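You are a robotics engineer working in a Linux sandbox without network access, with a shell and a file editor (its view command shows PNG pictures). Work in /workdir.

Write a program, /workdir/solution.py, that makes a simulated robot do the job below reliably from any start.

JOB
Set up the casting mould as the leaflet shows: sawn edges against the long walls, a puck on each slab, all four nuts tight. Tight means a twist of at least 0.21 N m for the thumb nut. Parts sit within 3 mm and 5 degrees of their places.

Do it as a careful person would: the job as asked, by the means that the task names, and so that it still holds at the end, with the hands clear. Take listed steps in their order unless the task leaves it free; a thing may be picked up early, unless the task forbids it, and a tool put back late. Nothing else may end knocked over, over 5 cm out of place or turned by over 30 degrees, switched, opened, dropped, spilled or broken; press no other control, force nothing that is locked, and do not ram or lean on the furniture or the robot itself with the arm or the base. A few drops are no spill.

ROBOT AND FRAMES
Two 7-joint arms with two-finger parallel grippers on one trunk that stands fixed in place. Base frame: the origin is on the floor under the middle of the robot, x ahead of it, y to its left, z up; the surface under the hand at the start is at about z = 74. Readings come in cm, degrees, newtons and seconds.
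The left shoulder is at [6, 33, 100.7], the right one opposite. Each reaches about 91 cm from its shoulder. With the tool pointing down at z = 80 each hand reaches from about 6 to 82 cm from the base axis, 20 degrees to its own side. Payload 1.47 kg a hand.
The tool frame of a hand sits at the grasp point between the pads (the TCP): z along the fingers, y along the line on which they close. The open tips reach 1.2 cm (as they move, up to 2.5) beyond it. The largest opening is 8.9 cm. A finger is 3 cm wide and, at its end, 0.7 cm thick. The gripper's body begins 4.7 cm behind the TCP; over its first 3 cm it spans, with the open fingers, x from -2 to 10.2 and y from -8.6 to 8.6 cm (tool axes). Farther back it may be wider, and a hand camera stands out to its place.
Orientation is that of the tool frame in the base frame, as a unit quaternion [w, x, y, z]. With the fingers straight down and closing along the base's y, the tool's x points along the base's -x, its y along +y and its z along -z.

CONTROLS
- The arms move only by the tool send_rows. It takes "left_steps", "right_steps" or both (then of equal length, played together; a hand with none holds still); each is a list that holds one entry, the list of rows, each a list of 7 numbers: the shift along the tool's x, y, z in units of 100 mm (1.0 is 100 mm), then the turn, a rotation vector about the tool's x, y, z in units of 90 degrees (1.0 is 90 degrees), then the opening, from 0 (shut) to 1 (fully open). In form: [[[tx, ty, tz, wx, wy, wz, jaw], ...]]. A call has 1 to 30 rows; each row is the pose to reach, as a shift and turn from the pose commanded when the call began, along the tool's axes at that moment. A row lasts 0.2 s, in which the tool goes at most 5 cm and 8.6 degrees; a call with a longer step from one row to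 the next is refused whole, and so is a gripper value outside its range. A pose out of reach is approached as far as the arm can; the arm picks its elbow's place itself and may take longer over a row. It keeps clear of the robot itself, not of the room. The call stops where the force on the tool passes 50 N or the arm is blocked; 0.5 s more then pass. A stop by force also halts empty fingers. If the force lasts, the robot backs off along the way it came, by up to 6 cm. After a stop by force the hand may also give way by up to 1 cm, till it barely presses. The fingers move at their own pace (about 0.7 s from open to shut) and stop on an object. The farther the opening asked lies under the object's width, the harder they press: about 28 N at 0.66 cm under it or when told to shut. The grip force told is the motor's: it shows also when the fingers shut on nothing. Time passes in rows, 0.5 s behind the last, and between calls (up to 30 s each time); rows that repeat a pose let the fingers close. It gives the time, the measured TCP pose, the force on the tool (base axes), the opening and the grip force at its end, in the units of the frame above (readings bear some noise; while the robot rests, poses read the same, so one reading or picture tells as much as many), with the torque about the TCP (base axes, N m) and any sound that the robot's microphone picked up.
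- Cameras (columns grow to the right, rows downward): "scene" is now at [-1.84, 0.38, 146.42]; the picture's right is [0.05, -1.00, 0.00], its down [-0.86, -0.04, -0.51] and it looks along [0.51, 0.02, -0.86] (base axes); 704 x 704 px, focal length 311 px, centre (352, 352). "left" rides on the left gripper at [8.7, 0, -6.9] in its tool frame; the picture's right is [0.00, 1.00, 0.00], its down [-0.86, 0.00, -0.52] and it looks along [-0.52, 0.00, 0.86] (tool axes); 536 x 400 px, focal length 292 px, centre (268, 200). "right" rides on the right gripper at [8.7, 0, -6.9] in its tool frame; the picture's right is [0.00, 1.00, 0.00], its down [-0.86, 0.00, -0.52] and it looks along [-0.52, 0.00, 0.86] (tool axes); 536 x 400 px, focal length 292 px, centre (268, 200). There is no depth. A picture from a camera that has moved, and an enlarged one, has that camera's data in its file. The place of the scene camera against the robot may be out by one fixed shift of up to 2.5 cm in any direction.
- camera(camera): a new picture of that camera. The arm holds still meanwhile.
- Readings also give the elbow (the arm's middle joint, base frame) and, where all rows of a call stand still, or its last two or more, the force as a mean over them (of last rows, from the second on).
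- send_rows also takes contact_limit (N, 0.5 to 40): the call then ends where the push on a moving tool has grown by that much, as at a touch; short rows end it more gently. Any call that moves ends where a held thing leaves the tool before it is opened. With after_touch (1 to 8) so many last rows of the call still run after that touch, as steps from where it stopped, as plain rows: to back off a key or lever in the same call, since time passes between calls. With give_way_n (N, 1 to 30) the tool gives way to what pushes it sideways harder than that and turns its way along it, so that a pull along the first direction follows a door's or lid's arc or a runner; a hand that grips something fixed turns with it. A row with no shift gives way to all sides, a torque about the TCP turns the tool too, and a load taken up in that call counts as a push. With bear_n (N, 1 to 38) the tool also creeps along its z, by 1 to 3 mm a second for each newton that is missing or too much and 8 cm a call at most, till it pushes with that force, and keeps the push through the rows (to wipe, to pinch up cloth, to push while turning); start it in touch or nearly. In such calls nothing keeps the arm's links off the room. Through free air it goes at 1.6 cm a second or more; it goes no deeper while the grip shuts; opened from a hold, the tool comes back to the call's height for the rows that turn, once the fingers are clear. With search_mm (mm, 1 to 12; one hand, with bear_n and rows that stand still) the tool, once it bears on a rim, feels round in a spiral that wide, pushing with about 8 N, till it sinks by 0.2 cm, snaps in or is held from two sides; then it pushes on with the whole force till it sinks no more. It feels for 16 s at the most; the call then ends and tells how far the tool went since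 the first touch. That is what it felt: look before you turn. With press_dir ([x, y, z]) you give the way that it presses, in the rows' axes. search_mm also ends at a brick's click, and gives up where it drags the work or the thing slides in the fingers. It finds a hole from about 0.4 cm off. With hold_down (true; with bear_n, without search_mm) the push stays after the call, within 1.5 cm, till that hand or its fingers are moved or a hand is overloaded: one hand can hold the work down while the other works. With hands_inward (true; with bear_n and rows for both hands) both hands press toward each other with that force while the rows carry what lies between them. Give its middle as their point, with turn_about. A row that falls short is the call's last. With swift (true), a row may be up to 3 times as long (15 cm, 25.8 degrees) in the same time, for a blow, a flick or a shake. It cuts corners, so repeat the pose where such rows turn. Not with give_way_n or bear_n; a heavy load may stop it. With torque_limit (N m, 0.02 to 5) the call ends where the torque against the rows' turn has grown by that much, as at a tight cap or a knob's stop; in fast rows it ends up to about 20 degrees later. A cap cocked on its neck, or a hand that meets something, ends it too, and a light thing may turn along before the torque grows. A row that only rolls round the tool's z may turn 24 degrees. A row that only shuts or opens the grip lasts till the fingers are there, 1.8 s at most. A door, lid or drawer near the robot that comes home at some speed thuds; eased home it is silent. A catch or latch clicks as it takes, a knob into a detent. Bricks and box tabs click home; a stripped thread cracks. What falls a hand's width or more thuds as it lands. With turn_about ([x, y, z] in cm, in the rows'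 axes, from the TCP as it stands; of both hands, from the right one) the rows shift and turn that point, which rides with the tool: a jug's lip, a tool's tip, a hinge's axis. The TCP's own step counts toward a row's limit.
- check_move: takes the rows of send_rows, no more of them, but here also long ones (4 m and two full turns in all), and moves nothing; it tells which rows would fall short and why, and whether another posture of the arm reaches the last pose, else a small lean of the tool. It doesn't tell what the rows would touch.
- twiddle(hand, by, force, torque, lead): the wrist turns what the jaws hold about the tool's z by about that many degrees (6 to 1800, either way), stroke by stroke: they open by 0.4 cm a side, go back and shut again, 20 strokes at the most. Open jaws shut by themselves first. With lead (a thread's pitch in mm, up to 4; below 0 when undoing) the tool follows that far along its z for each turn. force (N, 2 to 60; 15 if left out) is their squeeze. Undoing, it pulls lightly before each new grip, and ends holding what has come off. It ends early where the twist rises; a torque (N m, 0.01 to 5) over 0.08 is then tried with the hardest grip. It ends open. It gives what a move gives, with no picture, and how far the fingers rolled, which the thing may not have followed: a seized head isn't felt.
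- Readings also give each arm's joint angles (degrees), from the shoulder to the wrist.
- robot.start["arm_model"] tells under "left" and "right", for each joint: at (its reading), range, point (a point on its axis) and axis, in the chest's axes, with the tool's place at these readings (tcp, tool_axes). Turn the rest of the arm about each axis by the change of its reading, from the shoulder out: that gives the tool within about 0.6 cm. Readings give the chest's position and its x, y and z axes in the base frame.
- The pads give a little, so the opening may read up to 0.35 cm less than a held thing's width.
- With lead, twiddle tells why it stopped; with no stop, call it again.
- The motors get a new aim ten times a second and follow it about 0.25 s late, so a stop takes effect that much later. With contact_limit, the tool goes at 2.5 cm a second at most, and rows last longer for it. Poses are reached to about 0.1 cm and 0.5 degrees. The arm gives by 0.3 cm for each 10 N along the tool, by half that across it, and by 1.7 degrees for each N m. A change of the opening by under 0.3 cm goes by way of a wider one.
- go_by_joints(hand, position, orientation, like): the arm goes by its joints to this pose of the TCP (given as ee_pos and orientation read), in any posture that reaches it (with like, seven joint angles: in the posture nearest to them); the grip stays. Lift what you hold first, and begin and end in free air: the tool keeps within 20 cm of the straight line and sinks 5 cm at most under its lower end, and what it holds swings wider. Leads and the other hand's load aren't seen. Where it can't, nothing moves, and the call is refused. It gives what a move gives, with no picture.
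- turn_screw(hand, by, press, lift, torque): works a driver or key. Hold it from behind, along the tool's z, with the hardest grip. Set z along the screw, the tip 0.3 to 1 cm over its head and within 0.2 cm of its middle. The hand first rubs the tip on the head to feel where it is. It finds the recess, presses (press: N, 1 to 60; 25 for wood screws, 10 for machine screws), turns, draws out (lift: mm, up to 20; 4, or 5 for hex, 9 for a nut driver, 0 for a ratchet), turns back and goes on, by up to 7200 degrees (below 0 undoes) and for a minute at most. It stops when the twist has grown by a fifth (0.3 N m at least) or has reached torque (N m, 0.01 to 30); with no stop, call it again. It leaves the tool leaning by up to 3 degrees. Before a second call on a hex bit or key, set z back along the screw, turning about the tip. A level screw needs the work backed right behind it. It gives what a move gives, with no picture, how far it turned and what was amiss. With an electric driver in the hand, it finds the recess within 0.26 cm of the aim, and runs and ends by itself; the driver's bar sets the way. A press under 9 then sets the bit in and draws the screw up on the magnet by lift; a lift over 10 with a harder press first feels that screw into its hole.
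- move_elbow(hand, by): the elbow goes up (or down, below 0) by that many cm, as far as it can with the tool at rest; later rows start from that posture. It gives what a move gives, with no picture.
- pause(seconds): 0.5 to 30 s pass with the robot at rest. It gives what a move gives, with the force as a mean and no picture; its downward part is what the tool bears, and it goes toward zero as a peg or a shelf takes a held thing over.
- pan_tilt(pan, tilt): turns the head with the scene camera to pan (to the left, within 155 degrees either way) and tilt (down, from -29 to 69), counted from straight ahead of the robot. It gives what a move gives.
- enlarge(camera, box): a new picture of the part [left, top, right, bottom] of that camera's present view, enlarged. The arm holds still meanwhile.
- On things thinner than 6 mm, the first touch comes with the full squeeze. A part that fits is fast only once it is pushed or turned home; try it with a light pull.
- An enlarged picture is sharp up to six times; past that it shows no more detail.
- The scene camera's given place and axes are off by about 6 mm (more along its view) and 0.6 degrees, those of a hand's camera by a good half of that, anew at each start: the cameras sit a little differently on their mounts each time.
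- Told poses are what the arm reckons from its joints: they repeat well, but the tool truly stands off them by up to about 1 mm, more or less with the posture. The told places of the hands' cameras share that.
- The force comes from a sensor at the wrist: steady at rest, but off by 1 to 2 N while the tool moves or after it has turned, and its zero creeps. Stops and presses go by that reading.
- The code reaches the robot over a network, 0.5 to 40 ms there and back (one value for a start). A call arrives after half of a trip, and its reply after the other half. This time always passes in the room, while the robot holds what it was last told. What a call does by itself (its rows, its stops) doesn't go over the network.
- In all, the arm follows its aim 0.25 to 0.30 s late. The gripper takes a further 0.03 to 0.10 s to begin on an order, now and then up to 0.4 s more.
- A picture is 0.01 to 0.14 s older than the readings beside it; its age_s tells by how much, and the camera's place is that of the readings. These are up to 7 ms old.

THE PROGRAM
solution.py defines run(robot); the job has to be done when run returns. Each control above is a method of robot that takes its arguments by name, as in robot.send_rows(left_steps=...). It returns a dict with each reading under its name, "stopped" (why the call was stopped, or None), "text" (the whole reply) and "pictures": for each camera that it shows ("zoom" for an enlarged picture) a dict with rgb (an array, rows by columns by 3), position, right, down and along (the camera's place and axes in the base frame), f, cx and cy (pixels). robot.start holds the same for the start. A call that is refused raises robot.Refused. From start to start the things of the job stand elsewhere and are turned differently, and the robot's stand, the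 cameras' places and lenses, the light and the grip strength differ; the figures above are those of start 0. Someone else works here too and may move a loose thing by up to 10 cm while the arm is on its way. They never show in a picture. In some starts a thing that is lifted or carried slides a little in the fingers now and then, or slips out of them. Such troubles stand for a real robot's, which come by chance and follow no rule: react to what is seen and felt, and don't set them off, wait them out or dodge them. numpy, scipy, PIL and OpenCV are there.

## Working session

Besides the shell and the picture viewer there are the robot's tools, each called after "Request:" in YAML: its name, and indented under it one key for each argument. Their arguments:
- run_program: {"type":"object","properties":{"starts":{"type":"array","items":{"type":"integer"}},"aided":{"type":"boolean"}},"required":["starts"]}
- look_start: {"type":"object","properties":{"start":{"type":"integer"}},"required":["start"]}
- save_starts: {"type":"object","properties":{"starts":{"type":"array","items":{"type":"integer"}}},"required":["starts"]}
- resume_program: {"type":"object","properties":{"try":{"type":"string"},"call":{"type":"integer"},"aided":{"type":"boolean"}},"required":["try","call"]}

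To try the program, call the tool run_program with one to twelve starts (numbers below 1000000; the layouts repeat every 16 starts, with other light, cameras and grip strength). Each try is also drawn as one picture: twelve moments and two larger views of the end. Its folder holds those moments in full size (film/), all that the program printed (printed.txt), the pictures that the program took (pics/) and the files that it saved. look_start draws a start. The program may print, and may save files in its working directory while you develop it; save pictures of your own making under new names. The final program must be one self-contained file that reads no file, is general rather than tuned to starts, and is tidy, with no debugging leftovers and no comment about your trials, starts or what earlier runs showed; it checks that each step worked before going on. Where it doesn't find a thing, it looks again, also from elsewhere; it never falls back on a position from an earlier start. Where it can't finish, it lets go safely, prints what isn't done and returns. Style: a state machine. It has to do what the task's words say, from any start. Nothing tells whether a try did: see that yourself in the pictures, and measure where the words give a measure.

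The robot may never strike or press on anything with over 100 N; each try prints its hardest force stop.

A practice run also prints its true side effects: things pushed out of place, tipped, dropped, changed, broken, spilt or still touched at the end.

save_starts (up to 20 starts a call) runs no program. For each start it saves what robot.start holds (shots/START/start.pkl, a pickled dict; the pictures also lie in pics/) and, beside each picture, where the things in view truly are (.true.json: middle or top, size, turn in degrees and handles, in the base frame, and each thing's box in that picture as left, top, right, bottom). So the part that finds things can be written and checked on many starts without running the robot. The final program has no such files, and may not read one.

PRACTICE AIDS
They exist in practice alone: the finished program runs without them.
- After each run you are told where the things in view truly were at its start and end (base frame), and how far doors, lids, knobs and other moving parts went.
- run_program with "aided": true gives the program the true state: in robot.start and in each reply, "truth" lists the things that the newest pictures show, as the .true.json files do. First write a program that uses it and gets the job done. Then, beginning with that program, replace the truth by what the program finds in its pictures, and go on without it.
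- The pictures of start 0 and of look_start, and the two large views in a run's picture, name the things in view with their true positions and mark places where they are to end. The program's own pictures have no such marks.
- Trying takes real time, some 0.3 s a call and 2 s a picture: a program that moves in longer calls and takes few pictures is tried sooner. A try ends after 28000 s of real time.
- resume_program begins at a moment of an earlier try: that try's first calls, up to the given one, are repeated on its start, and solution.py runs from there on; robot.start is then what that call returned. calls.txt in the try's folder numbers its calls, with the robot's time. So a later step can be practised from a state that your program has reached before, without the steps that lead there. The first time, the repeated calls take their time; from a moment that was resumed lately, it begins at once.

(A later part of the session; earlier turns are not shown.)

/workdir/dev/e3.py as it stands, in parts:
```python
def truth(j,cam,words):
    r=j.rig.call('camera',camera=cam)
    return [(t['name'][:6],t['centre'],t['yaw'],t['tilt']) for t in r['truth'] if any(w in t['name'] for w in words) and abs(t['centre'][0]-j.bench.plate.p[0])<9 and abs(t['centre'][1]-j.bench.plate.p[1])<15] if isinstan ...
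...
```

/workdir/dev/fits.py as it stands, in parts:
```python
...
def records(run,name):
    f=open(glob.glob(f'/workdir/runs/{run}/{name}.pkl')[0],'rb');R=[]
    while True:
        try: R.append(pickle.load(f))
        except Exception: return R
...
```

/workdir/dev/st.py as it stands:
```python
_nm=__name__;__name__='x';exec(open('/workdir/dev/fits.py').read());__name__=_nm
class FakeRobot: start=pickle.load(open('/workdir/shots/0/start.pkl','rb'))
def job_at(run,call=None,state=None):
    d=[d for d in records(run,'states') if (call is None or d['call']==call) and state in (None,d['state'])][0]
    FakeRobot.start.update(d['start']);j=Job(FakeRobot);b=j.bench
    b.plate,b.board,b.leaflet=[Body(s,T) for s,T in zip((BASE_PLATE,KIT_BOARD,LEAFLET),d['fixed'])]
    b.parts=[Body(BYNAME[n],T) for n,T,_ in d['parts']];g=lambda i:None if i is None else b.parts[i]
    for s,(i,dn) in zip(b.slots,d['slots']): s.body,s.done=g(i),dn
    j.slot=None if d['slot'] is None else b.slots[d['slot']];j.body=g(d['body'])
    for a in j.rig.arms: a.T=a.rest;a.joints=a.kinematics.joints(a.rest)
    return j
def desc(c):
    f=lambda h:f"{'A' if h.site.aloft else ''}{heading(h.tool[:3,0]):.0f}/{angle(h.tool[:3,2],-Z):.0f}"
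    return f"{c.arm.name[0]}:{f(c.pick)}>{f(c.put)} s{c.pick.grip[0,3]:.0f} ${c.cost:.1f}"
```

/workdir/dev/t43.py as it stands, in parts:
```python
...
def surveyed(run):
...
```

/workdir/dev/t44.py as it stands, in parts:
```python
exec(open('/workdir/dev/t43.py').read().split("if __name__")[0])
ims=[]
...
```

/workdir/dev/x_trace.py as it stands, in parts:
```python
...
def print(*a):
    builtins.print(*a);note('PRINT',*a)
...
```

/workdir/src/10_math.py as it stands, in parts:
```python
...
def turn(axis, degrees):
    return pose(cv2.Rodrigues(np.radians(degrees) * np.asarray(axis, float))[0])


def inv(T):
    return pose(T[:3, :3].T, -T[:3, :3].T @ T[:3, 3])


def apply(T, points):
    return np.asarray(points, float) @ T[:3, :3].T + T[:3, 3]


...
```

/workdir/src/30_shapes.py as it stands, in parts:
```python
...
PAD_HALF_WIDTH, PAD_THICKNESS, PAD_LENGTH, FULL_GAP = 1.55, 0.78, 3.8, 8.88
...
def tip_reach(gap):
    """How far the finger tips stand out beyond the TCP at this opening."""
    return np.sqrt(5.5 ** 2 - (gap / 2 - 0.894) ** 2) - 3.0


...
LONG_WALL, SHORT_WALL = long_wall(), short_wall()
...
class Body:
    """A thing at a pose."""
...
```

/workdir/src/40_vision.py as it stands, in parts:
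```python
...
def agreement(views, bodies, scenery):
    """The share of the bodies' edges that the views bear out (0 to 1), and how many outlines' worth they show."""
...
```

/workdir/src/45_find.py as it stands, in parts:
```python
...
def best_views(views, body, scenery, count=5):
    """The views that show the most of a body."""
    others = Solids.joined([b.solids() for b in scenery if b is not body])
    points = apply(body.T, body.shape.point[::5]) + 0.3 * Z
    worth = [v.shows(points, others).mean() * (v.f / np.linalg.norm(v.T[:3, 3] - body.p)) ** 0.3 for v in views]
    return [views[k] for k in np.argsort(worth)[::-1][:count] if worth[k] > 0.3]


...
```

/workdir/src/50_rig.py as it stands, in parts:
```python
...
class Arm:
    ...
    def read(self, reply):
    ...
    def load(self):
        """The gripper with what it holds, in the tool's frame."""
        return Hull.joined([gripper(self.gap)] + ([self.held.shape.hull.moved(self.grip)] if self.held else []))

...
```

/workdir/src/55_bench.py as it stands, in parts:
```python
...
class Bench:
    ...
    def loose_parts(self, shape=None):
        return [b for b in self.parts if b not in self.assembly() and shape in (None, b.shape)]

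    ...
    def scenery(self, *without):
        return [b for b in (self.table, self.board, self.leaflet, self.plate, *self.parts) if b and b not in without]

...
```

View /workdir/m.png

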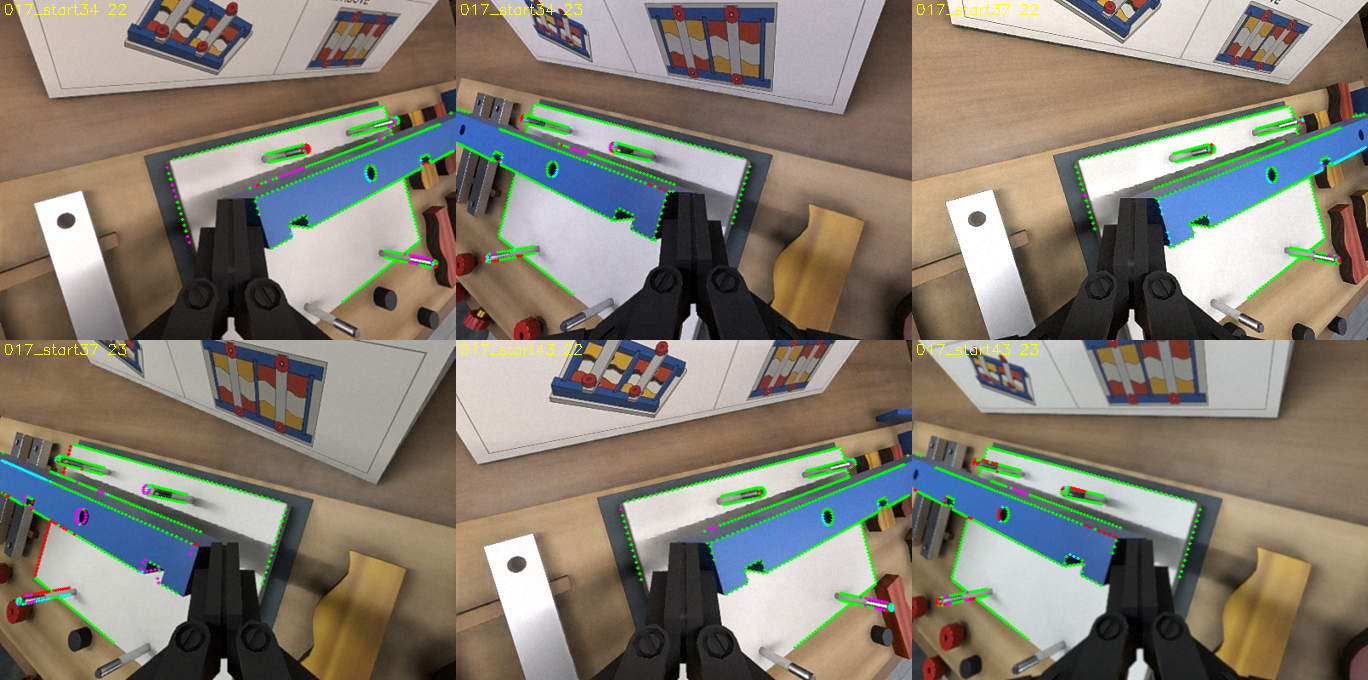

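```bash
cd /workdir && export OMP_NUM_THREADS=1 OPENBLAS_NUM_THREADS=1; cat > dev/t46.py <<'E'
exec(open('/workdir/dev/st.py').read())
for s in (34,35,37,43,38,39,41,42,46,47):
    F=records(f'017_start{s}','fits')
    R=[r for r in F if len(r['views'])==2 and len(r['bodies'])==1 and r['bodies'][0][0]=='long wall']
    f=open(f'/workdir/runs/017_start{s}/views.pkl','rb');D=[pickle.load(f) for _ in range(26)]
    for r in R:
        if r['views'][0]>25: break
        t=D[r['views'][0]]['tools']
        if t['left'][1]>0.1 or t['right'][1]>0.1: continue
        T=r['bodies'][0][1]
        tips=[apply(inv(T)@t[n][0],(0,sd*PAD_THICKNESS,tip_reach(0))) for n,sd in (('left',1),('right',-1))]
        print(s,T[:3,3],'tilt',np.degrees(T[:2,2]*np.sign(T[2,2])).round(1),'tips',*tips)
        break
E
python3 dev/t46.py; cat dev/e3.py; cat dev/x_job.py | tail -32; cat src/45_find.py | sed -n '/^def find(/,/^def spot_plate/p'
```

```text
34 [76.116  7.19  85.269] tilt [-0. -0.] tips [14.546 -0.035  0.331] [-14.685   0.035   0.195]
35 [81.073  6.929 85.267] tilt [-0.   0.4] tips [14.459 -0.041  0.266] [-14.492  -0.095   0.118]
37 [75.903 -2.844 85.228] tilt [-0.2 -0.2] tips [14.566 -0.117  0.198] [-14.686  -0.156   0.384]
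43 [76.087  2.005 85.311] tilt [-0.1 -0.3] tips [14.483 -0.081  0.174] [-14.536  -0.031   0.284]
38 [81.025  2.002 85.312] tilt [ 0.1 -0. ] tips [14.584 -0.007  0.167] [-14.524  -0.086   0.235]
39 [75.977 -2.941 85.379] tilt [-0.1  0.2] tips [14.489 -0.179  0.191] [-14.462  -0.022   0.221]
41 [81.147 -2.972 85.307] tilt [-0.2 -0.2] tips [14.657  0.102  0.121] [-14.623  -0.01    0.361]
def truth(j,cam,words):
    r=j.rig.call('camera',camera=cam)
    return [(t['name'][:6],t['centre'],t['yaw'],t['tilt']) for t in r['truth'] if any(w in t['name'] for w in words) and abs(t['centre'][0]-j.bench.plate.p[0])<9 and abs(t['centre'][1]-j.bench.plate.p[1])<15] if isinstance(r['truth'],list) else r['truth']
def experiment(j):
    rig,bench,h=j.rig,j.bench,j.hands
    slot=j.slot;body=slot.body;arm=rig.right
    way=(bench.pose_of(slot)[:3,3]-body.p)*[1,0,0]
    T = shift(body.p[0]+0.3,body.p[1], 78.9) @ turn(Z, 30) @ grip_pose(0, 15, 0.5, 0)
    rig.set_jaw(arm, 0)
    rig.travel(arm, raised(T,2.5), bench.obstacles())
    h.feel(arm, raised(T, -0.6), 3, 0.12)
    note('T',T[:3,3])
    down=(arm.T[:3,:3].T@-Z).tolist()
    for d,kw in ((way*0.5,{}),(way*0.5+[0.3,0,0],dict(contact_limit=5)),(np.array([0.4,0,0]),{})):
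        try: rig.play({arm:[arm.T]*2+settled(line(arm.T,shift(d)@arm.T,0.2))},bear_n=4,press_dir=down,**kw)
        except Trouble as e: note(e)
        note('T',truth(j,'scene',('slab','long')))
    rig.move(arm,raised(arm.T,1),0.3)
    note('T',truth(j,'scene',('slab','long')))
    h.withdraw(arm)
    note('T',truth(j,'right',('slab','long')))
def _desc(c):
    f=lambda h:f"{'A' if h.site.aloft else ''}{heading(h.tool[:3,0]):.0f}/{angle(h.tool[:3,2],-Z):.0f}"
    return f"{c.arm.name[0]}:{f(c.pick)}>{f(c.put)} s{c.pick.grip[0,3]:.0f} ${c.cost:.1f}"
_step=Job.step
def _stepped(self,state):
    b=self.bench
    note('STATE',state.__name__,self.slot.name if self.slot else '',f'wall {time.time()-_t0:.0f} cpu {time.process_time():.0f}',*(map(_desc,self.plan) if state.__name__=='approach' else ()))
    if b.plate:
        ix=lambda x:b.parts.index(x) if x in b.parts else None
        pickle.dump(dict(call=_n[0],state=state.__name__,fixed=[x.T for x in (b.plate,b.board,b.leaflet)],parts=[(x.shape.name,x.T,x.score) for x in b.parts],slots=[(ix(s.body),s.done) for s in b.slots],slot=b.slots.index(self.slot) if self.slot else None,body=ix(self.body),
          cams=[(c.mount.copy(),c.balance.copy()) for c in (self.rig.head,self.rig.left.camera,self.rig.right.camera)],arms=[(a.jaw,ix(a.held),a.grip) for a in self.rig.arms],start={k:self.rig.robot.start[k] for k in('arm_model','chest position')}),_states);_states.flush()
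    r=_step(self,state)
    if state.__name__=='survey':
        note('plate',_v(b.plate.T),'leaf',_v(b.leaflet.T))
        for x in b.loose_parts(): note('   ',x.shape.name,f'{x.score:.2f}',x.p.round(1),f'yaw {heading(x.T[:3,0]):.0f} tilt {angle(x.T[:3,2],Z):.0f}')
    return r
Job.step=_stepped
if 'RESUME' in globals():
    def run(robot):
        d=pickle.loads(RESUME);_n[0]=d['call']
        for k,v in d['start'].items(): robot.start[k]=v
        j=Job(robot);b=j.bench;S={s.name:s for s in KIT}
        b.plate,b.board,b.leaflet=[Body(s,T) for s,T in zip((BASE_PLATE,KIT_BOARD,LEAFLET),d['fixed'])]
        b.parts=[Body(S[n],T) for n,T,_ in d['parts']];g=lambda i:None if i is None else b.parts[i]
        for s,(i,dn) in zip(b.slots,d['slots']): s.body,s.done=g(i),dn
        j.slot=None if d['slot'] is None else b.slots[d['slot']];j.body=g(d['body'])
        for c,(m,bl) in zip((j.rig.head,j.rig.left.camera,j.rig.right.camera),d['cams']): c.mount[:len(m)]=m;c.balance=bl
        for a,(jw,i,gr) in zip(j.rig.arms,d['arms']): a.jaw,a.held,a.grip,a.width=jw,g(i),gr,a.gap
        j.eyes.calibrated=True;j.eyes.surveys=1;j.rig.snap(j.rig.head)
        if 'experiment' in globals(): return experiment(j)
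        state=getattr(j,d['state'])
        while state: state=j.step(state)
def find(views, shape, scenery, area, count):
    """Up to `count` more things of a shape, within an area given as two corners and a top."""
    found = []
    for place in likely_places(views, shape, scenery, area, count + 3):
        if sum(score > SURE - 0.1 for score, _ in found) >= count:
            break
        score, body = identify(views, shape, place, scenery + [b for _, b in found])
        if score > LIKELY and all(body.hull().gap(b.hull()) > -0.48 for b in scenery if b.shape is not KIT_BOARD):
            found = [(s, b) for s, b in found if s >= score or body.hull().gap(b.hull()) > -0.01]
            if all(np.linalg.norm(body.p - b.p) > 0.8 and body.hull().gap(b.hull()) > -0.4 for _, b in found):
                found.append((score, body))
    found.sort(key=lambda pair: -pair[0])
    for score, body in found:
        body.score = score
    return [body for _, body in found[:count]]


def find_leaflet(view, plate, board):
    """The leaflet, from the corners of the largest white patch behind the board, or None."""
    white = np.uint8((view.mask("white") > 0.5) & (silhouettes(view, [board, plate]) == 0))
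    for operation, size in ((cv2.MORPH_CLOSE, 3), (cv2.MORPH_OPEN, 5)):
        white = cv2.morphologyEx(white, operation, np.ones((size, size)))
    count, labels, stats, _ = cv2.connectedComponentsWithStats(white)
    if count < 2:
        return None
    pixels = np.argwhere(labels == 1 + stats[1:, cv2.CC_STAT_AREA].argmax())[:, ::-1]
    corners = pixels[(pixels @ [[-1, 1, 1, -1], [-1, -1, 1, 1]]).argmax(0)]

    def placed(q):
        return shift(q[0], q[1], TABLE_TOP) @ turn(Z, q[2])

    result = least_squares(lambda q: np.ravel(view.project(apply(placed(q), LEAFLET.face)) - corners) * 100 / view.f,
                           [board.p[0] + BOARD[1], board.p[1], 0], loss="soft_l1", f_scale=0.5)
    return Body(LEAFLET, placed(result.x)) if np.median(np.abs(result.fun)) < 2.5 else None
```

```bash
cd /workdir && sed -n '1,/^def find(/p' src/45_find.py | sed -n '1,14p;/^def likely_places/,$p'; sed -n '/^def ways_to_lie/,/^$/p' src/30_shapes.py; cat dev/t43.py
```

```text
# ---------------------------------------------------------------------------
# Finding things in pictures
# ---------------------------------------------------------------------------

def stencil(half_x, half_y, yaw, cell, reach):
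    """A turned rectangle on a grid whose rows run along x."""
    n = int(np.ceil(reach / cell))
    x, y = np.mgrid[-n:n + 1, -n:n + 1] * cell
    c, s = np.cos(np.radians(yaw)), np.sin(np.radians(yaw))
    inside = np.minimum(half_x - np.abs(c * x + s * y), half_y - np.abs(c * y - s * x))
    return np.clip(inside / cell + 0.5, 0, 1).astype(np.float32)


def likely_places(views, shape, scenery, area, count):
    """Poses (the long axis along x) at which the views agree on something of the shape's colour and size."""
    cell = 0.4
    (x0, y0), (x1, y1), top = area
    grid = lattice(np.arange(x0, x1, cell), np.arange(y0, y1, cell), np.arange(TABLE_TOP + 0.5, top, 0.6))
    votes = np.zeros(grid.shape[:3] + (2,), np.float32)
    for view in views:
        pixels = view.project(grid)
        votes += View.sample(evidence(view, shape, scenery), pixels) * view.open_at(pixels)[..., None]
    filled = ramp(votes[..., 0] / (votes[..., 1] + 0.5), 0.4, 0.85)
    candidates, solids = filled > 0, Solids.joined([b.solids() for b in scenery])
    clearance = np.concatenate([solids.distance(some) for some in np.array_split(grid[candidates], 20)])
    filled[candidates] *= (clearance > 0.3) & (clearance < 2 * shape.half[1:].max() + 0.8)
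    plan = filled if shape.round else filled.max(2)
    half_x, half_y = shape.half[0], np.mean(shape.half[1:]) if shape is SHORT_WALL else 0.9 * shape.half[1]
    yaws = [0] if shape.round else np.arange(0, 180, 40 / half_x)
    scores = []
    for yaw in yaws:
        inner, outer = (stencil(half_x + m, half_y + m, yaw, cell, half_x + 2) for m in (-0.15, 0.9))
        kernel = inner / inner.sum() - (0.8 if shape.round else 0.4) * (outer - inner) / np.sum(outer - inner)
        scores.append(np.atleast_3d(cv2.filter2D(plan, -1, kernel, borderType=cv2.BORDER_CONSTANT)).max(2))
    scores, places = np.array(scores), []
    while len(places) < count and scores.max() > 0.12:
        k, i, j = np.unravel_index(scores.argmax(), scores.shape)
        T = shift(*grid[i, j, 0, :2], 0) @ turn(Z, yaws[k])
        x, y, _ = np.moveaxis(apply(inv(T), grid[:, :, 0]), -1, 0)
        inside = (np.abs(x) < half_x + 0.3) & (np.abs(y) < half_y + 0.5)
        scores[:, inside] = 0
        mass = filled[inside] ** 4
        if mass.sum() > 0.01:
            heights = mass @ grid[0, 0, :, 2] / (mass.sum(1) + 1e-6)
            along, weight = x[inside], mass.sum(1)
            level = np.average(heights, weights=weight)
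            slope = np.sum(weight * along * (heights - level)) / np.sum(weight * (along ** 2 + 2))
            places.append(raised(T, level) @ turn(Y, 0 if shape.round else -np.degrees(np.arctan(slope))))
    return places


def loose(body, scale=1.0):
    """The freedom of a thing that may lie any way."""
    turns = [30, 30, 0.01] if body.shape.round else [20, 10, 10]
    return Freedom(body, scale * np.array([1.5, 1.5, 1.5, *turns]), body.T)


def best_views(views, body, scenery, count=5):
    """The views that show the most of a body."""
    others = Solids.joined([b.solids() for b in scenery if b is not body])
    points = apply(body.T, body.shape.point[::5]) + 0.3 * Z
    worth = [v.shows(points, others).mean() * (v.f / np.linalg.norm(v.T[:3, 3] - body.p)) ** 0.3 for v in views]
    return [views[k] for k in np.argsort(worth)[::-1][:count] if worth[k] > 0.3]


def identify(views, shape, place, scenery):
    """Tries each way in which the shape may lie at a place. Returns the best score and body."""
    scenery = [b for b in scenery if b.solids().distance(place[None, :3, 3])[0] < shape.half[0] + 8]
    views, best = best_views(views, Body(shape, place), scenery), (0.0, None)
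    for number, way in enumerate(ways_to_lie(shape) if views else ()):
        if best[0] > SURE and number % (1 if len(shape.flips) == 4 or shape.round else 2) == 0:
            break
        body = Body(shape, place @ way)
        twins = [view.twin() for view in views]
        fit(views, [loose(body)], scenery, ROUGH + FINE[:1], jitter=False)
        fit(twins, [loose(body, 0.3)], scenery, FINE[:2])
        best = max(best, (agreement(twins, [body], scenery)[0], body), key=lambda pair: pair[0])
    return best


SURE, LIKELY = 0.85, 0.55


def find(views, shape, scenery, area, count):
def ways_to_lie(shape):
    """The orientations in which a shape can rest, the usual ones first."""
    if shape.round:
        tilts = {0: 1, 65: 8, 180: 1, 30: 8, 115: 8} if shape is NUT else {0: 1, 90: 4, 45: 8}
        return [turn(Z, 45 * k) @ turn(X, tilt) for tilt, count in tilts.items() for k in range(count)]
    if shape in SLABS:
        return [turn(Z, a) @ turn(X, roll) for roll in (0, 180, 90, -90) for a in (0, 180)]
    return [turn(X, roll) for roll in ((0, 180, 90, -90) if shape is LONG_WALL else (0, 90, 40, -40))]

exec(open('/workdir/dev/st.py').read())
from multiprocessing import Pool
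def surveyed(run):
    k=int(run.split('start')[1])%16
    V,cams=read_views(run)
    n=[i for i,v in enumerate(V) if v.camera.name!='scene'][0];m=n
    while m<len(V) and V[m].camera.name!='scene' and m<n+12: m+=1
    old=run<'010';zooms=V[1:4] if old else V[n-3:n];H=V[n:m]
    P=np.r_[CENTRE[k],77.1]
    def miss(v): return angle(v.T[:3,2],P-v.T[:3,3])
    PV=[v for v in H if miss(v)<10]
    j=Job(FakeRobot);b=j.bench;T=spot_plate([V[0]])[1]
    b.plate,b.board=Body(BASE_PLATE,T),Body(KIT_BOARD,raised(T,BOARD_TOP-PLATE_TOP));balance_colours([V[0]],b.plate)
    b.leaflet=Body(LEAFLET,shift(P[0]+18,P[1],74));j.eyes.zoom_on=lambda *a:V[4 if old else m];j.eyes.surveys=1
    j.eyes.tour=lambda:(zooms,PV,[v for v in H if v not in PV])
    j.eyes.clear_up_doubts=lambda v:0;j.eyes.survey();j.V=zooms+H
    for a in j.rig.arms: a.T=a.rest;a.joints=a.kinematics.joints(a.rest)
    return j,cams,k,P
def one(run):
    t=time.time();j,cams,k,P=surveyed(run);b=j.bench;out=[]
    for s,n in KIT.items():
        F=[x for x in b.parts if x.shape is s];T=[x for x in truth(k) if x['shape'] is s];o=[]
        for x in F:
            d=min([np.linalg.norm(x.p-y['centre']) for y in T]+[9])
            if x.score<.75 or .25<d<2 or (d>2 and s is not NUT): o.append(f'{100*x.score:.0f}'+(f'[d{d:.1f}]' if d>.25 else ''))
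        if o or n>len(F): out.append(s.name[:2]+' '+' '.join(o)+' MISSING'*(n-len(F)))
    print(run[:3],run[9:],f'{time.time()-t:.0f}s',(100*(b.plate.p-P)[:2]).round(),f"h{np.linalg.norm(cams['scene'].mount[:3]):.1f} {agreement(j.V[:3],b.parts,b.scenery())[0]:.2f} m{np.mean([x.score for x in b.parts]):.2f}",' | '.join(out),flush=True)
    return run,[(x.shape.name,x.T) for x in b.scenery()]
if __name__=='__main__':
    runs=sys.argv[1:] or sorted(os.path.basename(p) for g in ('00[789]','010','014') for p in glob.glob(f'/workdir/runs/{g}_*'))
    R=dict(Pool(2).map(one,runs,1))
    if not sys.argv[1:]: pickle.dump(R,open('/workdir/dev/found2.pkl','wb'))
```

```bash
cd /workdir && export OMP_NUM_THREADS=1 OPENBLAS_NUM_THREADS=1; for s in 34 35 37 38 39 40 41 42 43 44 46 47; do echo -n "$s: "; grep -m2 "    long wall" runs/017_start$s/trace.txt | sed -E 's/.*long wall//; s/ +/ /g' | tr '\n' '|'; echo; done; cat > dev/t47.py <<'E'
_n=__name__;__name__='x';exec(open('/workdir/dev/t43.py').read())
j,cams,k,P=surveyed('017_start35');b=j.bench
for w in b.loose_parts(LONG_WALL):
    V=best_views(j.V,w,b.scenery())
    print(w.p,w.score,[j.V.index(v) for v in V])
    for way in (np.eye(4),turn(X,180)):
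        x=Body(LONG_WALL,w.T@way);S=b.scenery(w)
        print(round(agreement(V,[x],S)[0],2),[round(agreement([v],[x],S)[0],2) for v in V],x.T[:3,1])
print([(t['centre'],t.get('yaw')) for t in truth(k) if t['shape'] is LONG_WALL])
E
python3 dev/t47.py
```

```text
34:  0.98 [65.4 42. 77.1] yaw 0 tilt 180| 0.97 [60.8 52.8 76.7] yaw 164 tilt 169|
35:  0.96 [66.2 44.6 77.1] yaw 11 tilt 0| 0.83 [70.2 55.4 75.7] yaw 5 tilt 180|
37:  0.95 [67.6 45.2 75.2] yaw 5 tilt 90| 0.92 [67.4 33.1 77.1] yaw 2 tilt 0|
38:  0.99 [70.4 36.9 77.1] yaw 0 tilt 180| 0.95 [73.7 50.4 75.2] yaw 175 tilt 90|
39:  0.94 [65.4 31.9 77.1] yaw 0 tilt 180| 0.90 [65.4 37.6 77.1] yaw 0 tilt 180|
40:  0.96 [70.7 41.9 77.1] yaw -0 tilt 180| 0.87 [70.7 47.6 77.1] yaw -0 tilt 180|
41:  0.95 [70.5 31.9 77.1] yaw 0 tilt 180| 0.94 [70.5 47.1 76.6] yaw 135 tilt 176|
42:  0.90 [65.5 26.8 77.1] yaw 0 tilt 180| 0.86 [74.4 30.7 77.1] yaw 1 tilt 0|
43:  0.97 [65.5 36.8 77.1] yaw -0 tilt 180| 0.96 [67.9 45.3 77.1] yaw 13 tilt 0|
44:  0.99 [66.5 35.1 77.1] yaw 166 tilt 180| 0.98 [60.5 26.9 77.1] yaw 0 tilt 180|
46:  0.96 [62.2 30.2 77.1] yaw -1 tilt 0| 0.92 [60.5 37.5 77.1] yaw -0 tilt 180|
47:  0.96 [70.5 31.8 77.1] yaw 0 tilt 180| 0.93 [70.5 37.5 77.1] yaw 0 tilt 180|
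[70.211 55.362 75.7  ] 0.9907009647373415 [1, 3, 5, 4]
0.99 [np.float64(0.98), np.float64(0.98), np.float64(0.95), np.float64(0.93)] [-0.092  0.996 -0.   ]
0.81 [np.float64(0.81), np.float64(0.78), np.float64(0.82), np.float64(0.76)] [ 0.092 -0.996  0.   ]
[66.2  44.56 77.1 ] 0.9607721269026357 [1, 3, 5, 4]
0.96 [np.float64(0.98), np.float64(0.85), np.float64(0.98), np.float64(0.97)] [-0.183  0.983 -0.   ]
0.81 [np.float64(0.8), np.float64(0.84), np.float64(0.77), np.float64(0.82)] [ 0.183 -0.983  0.   ]
[([70.2, 55.4, 75.7], 5.0), ([66.2, 44.6, 77.1], 11.0)]
```

```bash
cd /workdir && export OMP_NUM_THREADS=1 OPENBLAS_NUM_THREADS=1; cat dev/ed.py; dev/sm 017_start44 | tail -22; dev/sm 017_start47 | grep -B1 -A2 '!!'; dev/sm 017_start39; dev/sm 017_start41 | tail -22
```

```text
def sub(name,*pairs):
    import glob
    p,=glob.glob(f'/workdir/src/{name}*.py') if name[0].isdigit() else [f'/workdir/dev/{name}'];s=open(p).read()
    for a,b in zip(pairs[::2],pairs[1::2]):
        assert s.count(a)==1,(name,s.count(a),a[:70]);s=s.replace(a,b)
    open(p,'w').write(s)
def cut(name,a,b,new=''):
    import glob
    p,=glob.glob(f'/workdir/src/{name}*.py');s=open(p).read();i=s.index(a);k=s.index(b,i) if b else len(s)
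    open(p,'w').write(s[:i]+new+s[k:])
== 017_start44 [surv#7] m95w
#53 90s flwall l:0/15>-90/15 s0 $0.8 98 92 [down] 93 97 [ands] m91w 88w m79w 93
#94 190s nlwall l:-14/0>-90/0 s0 $0.2 97 94 m91 94 m91 88w m93 95
#131 255s lswall r:103/25>0/15 s-0 $0.3 96 94 m88 94w m80 93
#157 305s mswall r:119/10>0/0 s0 $0.2 97 94 m87 91w m89 93
#183 354s rswall r:0/0>0/0 s0 $0.2 93 86 m90 91w m88 96
#209 397s flyslab r:0/0>90/5 s0 $1.2 91 [seek#220]
#232 434s flyslab r:3/15>90/15 s0 $1.4 72 91 m90 84 m87 83 [push#252] m89 71(0.4)
#261 488s frrslab r:-0/0>90/5 s0 $1.1 95 91 m76 91 m81 89 [push#281] m84 80
#290 540s nlrslab r:12/15>90/15 s1 $1.3 81 88 m79 92 m73 81 [push#310] m81 90
#319 591s nryslab r:-0/15>-90/15 s0 $1.5 90 93 m83 86 m77 85 [push#339] m72 80
#348 645s flpuck l:-165/30>0/30 s-1 $1.3 93 m86 82 m81 93
#367 682s frpuck r:-60/0>0/0 s0 $0.3 94 m74 71 m75 87
#385 715s nlpuck l:-0/30>0/30 s-1 $1.6 76 m84 78 m80 94
#403 748s nrpuck l:17/59>72/18 s2 $5.0
  !!#407 no free way for the left hand [put_#407] [surv#407] m76w 90w 94w 95w 95w 94w 68wv80 68wv80 76w 75w 73w 90w 91w
#452 841s nrpuck l:17/59>72/18 s2 $5.3
  !!#455 no free way for the left hand [put_#455] [surv#455] m78w 91w 91w 90w 95w 94w 70w 70w 67wv95 78w 72w 93w 88w
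#504 938s nrpuck l:17/59>72/18 s2 $5.8
  !!#507 no free way for the left hand [put_#507] [surv#507] m77w 91w 94w 95w 95w 96w 69wv110 70w 76w 69wv110 72w 93w 91w
#553 1038s nrpuck l:17/59>72/18 s2 $6.2
  !!#556 no free way for the left hand
#120 239s nlwall l:0/0>90/0 s-3 $3.3 96 94
  !!#132 no free way for the left hand [put_#132] 94 [surv#146] m92w 97w
#191 360s nlwall l:0/0>80/0 s0 $0.3 l:-100/28>-90/28 s-1 $0.5 88 94 [down] 94 97
#208 402s nlwall l:-100/28>-90/28 s-1 $0.4 97 92 m91 94 m91 94
--
#723 1415s nrtnut l:132/7>30/45 s-2 $2.9 85 m77 91 [tigh#741] [revi#741] m73w 91w 92w 93w 94w 92w 68wv130 75w 73w 66wv130 83w 70w 91w 92w 91w 93w(0.3)
  !!#769  far left thumb nut, far right thumb nut, near right thumb nut
== 017_start39 [surv#7] m95w
#55 87s flwall l:0/15>-90/15 s0 $1.0 97 92 [down] 94 97 [ands] m89w 90w m88w 95
#96 186s nlwall l:0/0>90/0 s0 $0.3 97 95 m92 95 m93 96
#119 229s lswall r:0/28>0/28 s-2 $0.9 97 94 m84 94w m92 95
#144 274s mswall r:-144/10>A115/30 s-1 $0.9 l:A-52/61>0/15 s-3 $0.6 86(0.3) 71(0.8) [over] 91w 95 m92 94w m94 93 [drag#183]
#210 417s rswall r:96/0>A115/0 s-2 $1.0 l:A-25/90>0/40 s-4 $1.1 95 95 [over] 87w 95 m95 95w m93 96
#247 498s flyslab r:158/28>93/28 s-0 $2.1 91 88
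  !!#260 stopped in row 15 (right hand): the held thing left the tool; the [put_#260] [surv#266] m91w 93w 92w 95w 95w 96w
#312 612s flyslab r:14/28>95/30 s-0 $2.5 83 91 m86 81 m93 79 [push#331] m92 70
#340 681s frrslab r:-0/15>91/16 s0 $1.2 93 87 m84 77 m83 92 [push#360] m80 79
#369 734s nlrslab r:179/28>90/28 s1 $1.5 97 92 m85 94 m88 91 [push#389] m85 82
#398 787s nryslab r:66/50>A165/90 s-1 $1.8 l:A-37/90>-20/28 s4 $2.5 85 92 [over] 94w 94
  !!#416 the left hand did not get the yellow slab [put_#416] 90 [surv#435] m82w 92w 93w 94w 94w 95w 74w 73w 83w
#485 949s nryslab r:67/40>A155/90 s-1 $1.4 l:A-15/90>-100/50 s4 $3.2 83 89 [over] 85w 93 [down] 78(0.4) 93
#518 1036s nryslab r:-99/15>90/15 s1 $1.3 93 [seek#530]
#542 1081s nryslab r:-95/28>90/28 s1 $1.3 94 95 m76 86 m84 68v117 [push#563] m84 90
#572 1140s flpuck l:-150/30>-0/30 s-1 $1.3 90 m85 87 m77 94
#591 1177s frpuck r:-75/30>0/30 s-1 $1.4 93 m85 78 m79 94
#609 1212s nlpuck l:-0/30>-0/30 s-1 $1.6 63v125 m86 72 m84 94
#627 1246s nrpuck l:2/60>63/18 s2 $3.8 82 [down] 91 94
#644 1286s nrpuck r:-75/0>0/0 s0 $0.3 93
  !!#655 stopped in row 8 (right hand): the held thing left the tool; the  [put_#655] [surv#660] m83w 93w 93w 97w 92w 95w 70w 72w 84w 71w 80w 91w 93w
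#707 1398s nrpuck r:120/15>0/15 s-0 $0.6 95 m81 88 m86 96
#722 1437s rcbar l:-21/28>-0/28 s-1 $1.4 95 91 m76 89 83w m78 95
#747 1481s lcbar l:1/15>0/15 s-0 $1.0 96 92 m86 87 m77 94
#770 1521s fltnut l:-150/30>0/30 s-1 $0.5 88 m82 87 [tigh#789]
#789 1560s frtnut r:150/30>45/30 s-1 $0.4 84 m77 86 [tigh#809] m81 88 m83 89 m85 84 m84 90 m84 91
#954 1865s nltnut l:-105/15>-60/15 s-0 $0.0 88 m77 85 [tigh#974]
#974 1901s nrtnut r:135/15>135/15 s-0 $0.0 90 m77 90 [tigh#993] [revi#993] m76w 94w 94w 97w 92w 94w 69wv172 74w 79w 70w 68wv172 67wv172 94w 94w 91w 92w
  !!#1020  far left thumb nut, near left thumb nut, near right thumb nut
#264 504s nlrslab r:-0/15>-80/15 s0 $0.7 l:-80/28>-93/28 s-0 $2.2 91 89 [down] 93 91
#282 537s nlrslab l:-81/28>-93/28 s-0 $2.0 88 90
  !!#293 the red slab slipped out of the fingers [put_#293] [surv#300] m75w 91w 93w 97w 96w 95w 70w 64wv63
#345 645s nlrslab l:-81/28>-93/28 s-0 $2.3 90 93 m68v80 83 m69v81 86 [push#364] m77 71
#373 719s nryslab r:-180/15>91/16 s1 $2.7 97 96 m76 89 m76 80 [push#395] m80 78
#404 777s flpuck l:-120/38>0/38 s-1 $1.6 92 m75 85 m68v90 92
#422 813s frpuck r:-179/12>0/30 s-1 $1.4 86 m77 80 m79 93
#441 851s nlpuck l:-178/34>0/15 s-0 $0.8 80 m78 48v95 m74 95
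#460 888s nrpuck l:6/60>27/18 s2 $3.8 86 [down] 69v98 93(0.3)
#477 926s nrpuck r:120/15>-0/15 s-0 $0.6 94 [seek#489]
#501 969s nrpuck r:120/15>-0/15 s-0 $1.0 89 m79 85 m82 88
#517 998s rcbar l:0/40>0/40 s-3 $2.7 97 94 m72 59v109 60wv109 m74 59v111
#542 1044s lcbar l:0/28>0/28 s-1 $1.2 94 93 m71 92 m73 95
#565 1085s fltnut l:-135/45>15/45 s-1 $2.0 89 m73 91 m86 91 m77(0.5) 84
  !!#637 the far left thumb nut does not catch [put_#637] 83 [surv#651] m63wv121 90w 93w 95w 94w 93w 67wv121 70w 69wv121 66wv121 71w 69wv121
#700 1286s fltnut l:-135/52>-1/52 s-1 $2.5 91 m73 89 [tigh#717]
#717 1338s frtnut r:-45/38>44/38 s-1 $1.2 92 m82 83 [tigh#737]
#737 1379s nltnut l:-105/15>-31/15 s-0 $0.0 93 m75 88 [tigh#757] m74 91 m74 94 m76 93 m77 92
#846 1607s nrtnut l:180/23>-1/30 s-1 $0.9 76 m54v147
  !!#856 the mould is not where it was [put_#856] 78 [surv#874] m64wv149 91w 95w 96w 93w 92w 68wv149 69wv149 70w 63wv149 65wv149 64wv149 88w 85w(0.3) 89w [tigh#921] [tigh#921]
#921 1738s nrtnut l:177/13>-1/38 s-1 $1.2 71 m67v165 76(0.4) 83w(0.6) [tigh#942] [revi#942] m65wv167 91w 95w 94w 94w 95w 67wv167 68wv167 70w 65wv167 67wv167 62wv167 88w 86w 88w 92w
  !!#971  far left thumb nut, far right thumb nut, near right thumb nut
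```

```bash
cd /workdir && W=260 dev/tr 017_start44 403 407 q | head -8; W=260 dev/tr 017_start47 129 133 q; W=200 dev/tr 017_start39 411 417;  W=150 dev/tr 017_start41 575 604 | grep -v view
```

```text
#403 748s > view 79 left
#403 748s track base plate 12 v [79] 0.80 d [0.01 0.01 0 0 0. 0.01]
#403 748s track puck 1 v [79] 0.94 d [0.03 -0.01 0.01 0 0. 0 ]
#403 748s STATE choose near left puck wall 1300 cpu 40
#403 748s STATE approach near right puck wall 1311 cpu 51 l:17/59>72/18 s2 $5.0
#404 761s > l 4r p [57.72 -1.64 91.86] f [0. 0 0.3] t [0.01 0.02 0 ] gap 8.88 0.1 q [-14 34 61 106 -66 51 80]
#405 761s REFUSED go_by_joints was refused: it found no way there; nothing moved
#406 764s > l go_by_joints {'hand': 'left'} p [35.99 48.93 101.67] f [-0.1 0.2 0.6] t [-0.01 0.01 -0.01] gap 8.88 0.0 q [-4 -36 -24 140 -7 66 -42]
#129 256s > l 12r L4.0 p [73.08 31.76 79. ] f [-0.1 0 0.2] t [0. -0.03 -0.01] gap 4.4 0.0 q [-3 52 7 70 -6 59 4]
#130 257s > l 2r p [73.07 31.77 79. ] f [0. 0.2 0 ] t [-0.01 0.02 -0.01] gap 2.4 24.0 q [-3 52 7 70 -6 59 4]
#131 257s > view 33 left
#131 257s track long wall 1 v [33] 0.94 d [-0.04 0 -0.03 0.06 0.04 0.16]
#132 258s > l 3r L15 p [73.12 31.77 80.52] f [-0.1 -0.1 -2.3] t [0.02 -0.08 -0.01] gap 2.4 24.1 q [-3 50 7 69 -6 60 4]
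#132 258s STATE deliver near long wall wall 432 cpu 34
#132 258s STATE fit_in near long wall wall 432 cpu 34
#132 258s PRINT Trouble: no free way for the left hand
#132 258s STATE put_back near long wall wall 433 cpu 35
#411 826s > l 11r p [58.56 9.93 86.73] f [-3.7 5.8 2.5] t [0.28 -0.25 0.97] gap 8.87 0.1
#412 826s > view 86 right
#413 826s > view 87 left
#413 826s track yellow slab 1 v [86, 87] 0.94 d [0.13 -0.03 0 -0.22 -0.84 -0.73]
#413 826s track yellow slab 1 v [87] 0.94 d [0 -0.02 0 0.08 -0.24 0.37]
#414 828s > l 7r p [56.31 6.99 86.95] f [-3.6 6. 2.4] t [0.24 -0.25 0.97] gap 5.98 0.0
#415 831s > l 12r L4.0 p [54.19 4.19 86.89] f [-0.1 0.1 0.3] t [0.04 -0.02 0.02] gap 5.95 0.0
#416 833s > l 2r p [54.53 4.66 86.76] f [5. 5.8 0 ] t [-0.38 0.07 -0.01] gap 3.23 25.5
#416 833s PRINT Trouble: the left hand did not get the yellow slab
#416 833s STATE put_back near right yellow slab wall 1372 cpu 90
#575 1108s > l 1r p [82.83 0.64 86.86] f [0.7 0.5 -0.7] t [-0.04 0.03 -0.02] gap 3.15 27.8
#576 1108s track base plate 16 v [117] 0.73 d [0.09 0.13 0 0. 0 0.14]
#576 1108s track thumb nut 1 v [117] 0.91 d [0.09 0.02 -0.14 -0.02 0.13 0 ]
#577 1111s > l 10r L5 p [82.3 3.03 85.68] f [-0.2 -0.3 -0.5] t [0.04 0.02 0 ] gap 3.15 28.0 stopped in row 10 (left hand): the force on the tool chang
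#578 1113s > l 11r L3 p [82.3 3.03 85.68] f [0.4 -0.2 0.6] t [0.03 0.01 0.01] gap 3.15 27.4 stopped in row 5 (left hand): the force on the tool change
#579 1114s > l 1r L15 p [82.36 3.03 86. ] f [0.2 0.8 -0.7] t [-0.09 0.02 -0.08] gap 3.15 27.9
#580 1116s > l 6r p [82.96 0.69 86.73] f [0.1 0.5 -0.4] t [-0.05 -0.01 -0.06] gap 3.15 27.9
#581 1116s track base plate 16 v [118] 0.86 d [-0.02 0 0 0 0. -0.04]
#581 1116s track thumb nut 1 v [118] 0.91 d [0 -0.01 -0.02 -0.01 0.08 0 ]
#582 1119s > l 10r L5 p [82.38 3.05 85.9 ] f [-0.4 -0.8 0.1] t [0.02 0.06 0.04] gap 3.15 28.2
#583 1120s > l 15r L3 p [82.37 3.02 85.71] f [-1.6 -0.6 0 ] t [-0.01 -0.02 0 ] gap 3.15 27.8 stopped in row 3 (left hand): the force on the tool chang
#584 1120s > l 1r L15 p [82.41 3.07 86.01] f [0. -0.7 -0.4] t [0.05 0.03 0.06] gap 3.15 28.1
#585 1122s > l 4r L5 p [82.4 3.1 85.88] f [-0.5 0 0. ] t [0. 0 0.01] gap 3.13 27.5 stopped in row 4 (left hand): the force on the tool changed by as m
#586 1124s > l 15r L3 p [82.4 3.1 85.88] f [-0.2 0.2 0.8] t [-0.01 -0.06 -0.02] gap 3.13 27.9 stopped in row 5 (left hand): the force on the tool chan
#587 1125s > l 1r L15 p [82.45 3.11 86.18] f [-0.4 0 -0.2] t [0.01 -0.03 -0.02] gap 3.09 27.8
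#588 1126s > l 4r L5 p [82.25 2.9 85.95] f [0.3 0.6 1.9] t [-0.01 -0.03 -0.04] gap 3.09 28.0
#589 1128s > l 16r L3 p [82.3 2.87 85.95] f [0.4 0 1.8] t [0. 0.02 0 ] gap 3.09 27.9 stopped in row 5 (left hand): the force on the tool changed by as
#590 1129s > l 1r L15 p [82.19 2.87 85.94] f [0.1 -0.4 -0.3] t [0.04 0.02 0.05] gap 3.09 28.0
#591 1130s > l 4r L5 p [82.33 2.98 85.98] f [-2.8 -0.3 0.7] t [-0.03 0.09 0 ] gap 3.09 27.5 stopped in row 2 (left hand): the force on the tool change
#592 1131s > l 17r L3 p [82.33 2.97 85.98] f [-3.6 0.4 0.4] t [0.02 0.06 0.04] gap 3.09 27.9 stopped in row 2 (left hand): the force on the tool chang
#593 1131s > l 1r L15 p [82.35 2.97 85.98] f [-5.2 -0.3 0 ] t [0.01 0.15 0.03] gap 3.09 27.8
#594 1133s > l 4r L5 p [82.33 2.97 86.05] f [-2.5 -1.5 -0.7] t [-0.02 0.03 0 ] gap 3.09 28.3
#595 1135s > l 18r L3 p [82.33 3. 85.97] f [-2.2 -0.5 0.9] t [-0.06 0.16 0.01] gap 3.09 27.6 stopped in row 8 (left hand): the force on the tool chang
#596 1136s > l 1r L15 p [82.35 2.97 85.99] f [-4.6 -1.3 -0.6] t [-0.05 0.07 -0.03] gap 3.09 28.2
#597 1137s > l 6r p [83.19 0.9 86.68] f [0.1 0.1 -0.6] t [-0.01 -0.01 -0.02] gap 3.09 27.6
#598 1137s track base plate 16 v [119] 0.77 d [0.41 -0.23 0 0 0 -0.86]
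#598 1137s track thumb nut 1 v [119] 0.84 d [-0.01 0.01 0.18 0 -0.12 0 ]
#599 1140s > l 8r L5 p [82.7 2.8 86.06] f [-0.1 -1.7 -0.2] t [-0.05 -0.09 -0.03] gap 3.09 27.9
#600 1141s > l 16r L3 p [82.67 2.8 85.96] f [-0.8 -0.7 -0.2] t [-0.09 0.01 0.05] gap 3.09 28.1 stopped in row 3 (left hand): the force on the tool cha
#601 1142s > l 1r L15 p [82.67 2.8 85.96] f [-1.4 -0.2 -3.5] t [-0.29 -0.11 -0.04] gap 3.09 27.7
#602 1144s > l 4r L5 p [82.75 3. 86.1 ] f [0. 0.2 -0.1] t [-0.02 0.02 -0.01] gap 3.09 27.9
#603 1146s > l 16r L3 p [82.76 2.98 86.02] f [-0.1 -0.2 1.1] t [0.01 -0.03 0.01] gap 3.09 27.8 stopped in row 8 (left hand): the force on the tool cha
#604 1147s > l 1r L15 p [82.74 2.98 86.2 ] f [0.1 -0.3 -0.5] t [0.04 0 0.03] gap 3.09 28.1
```

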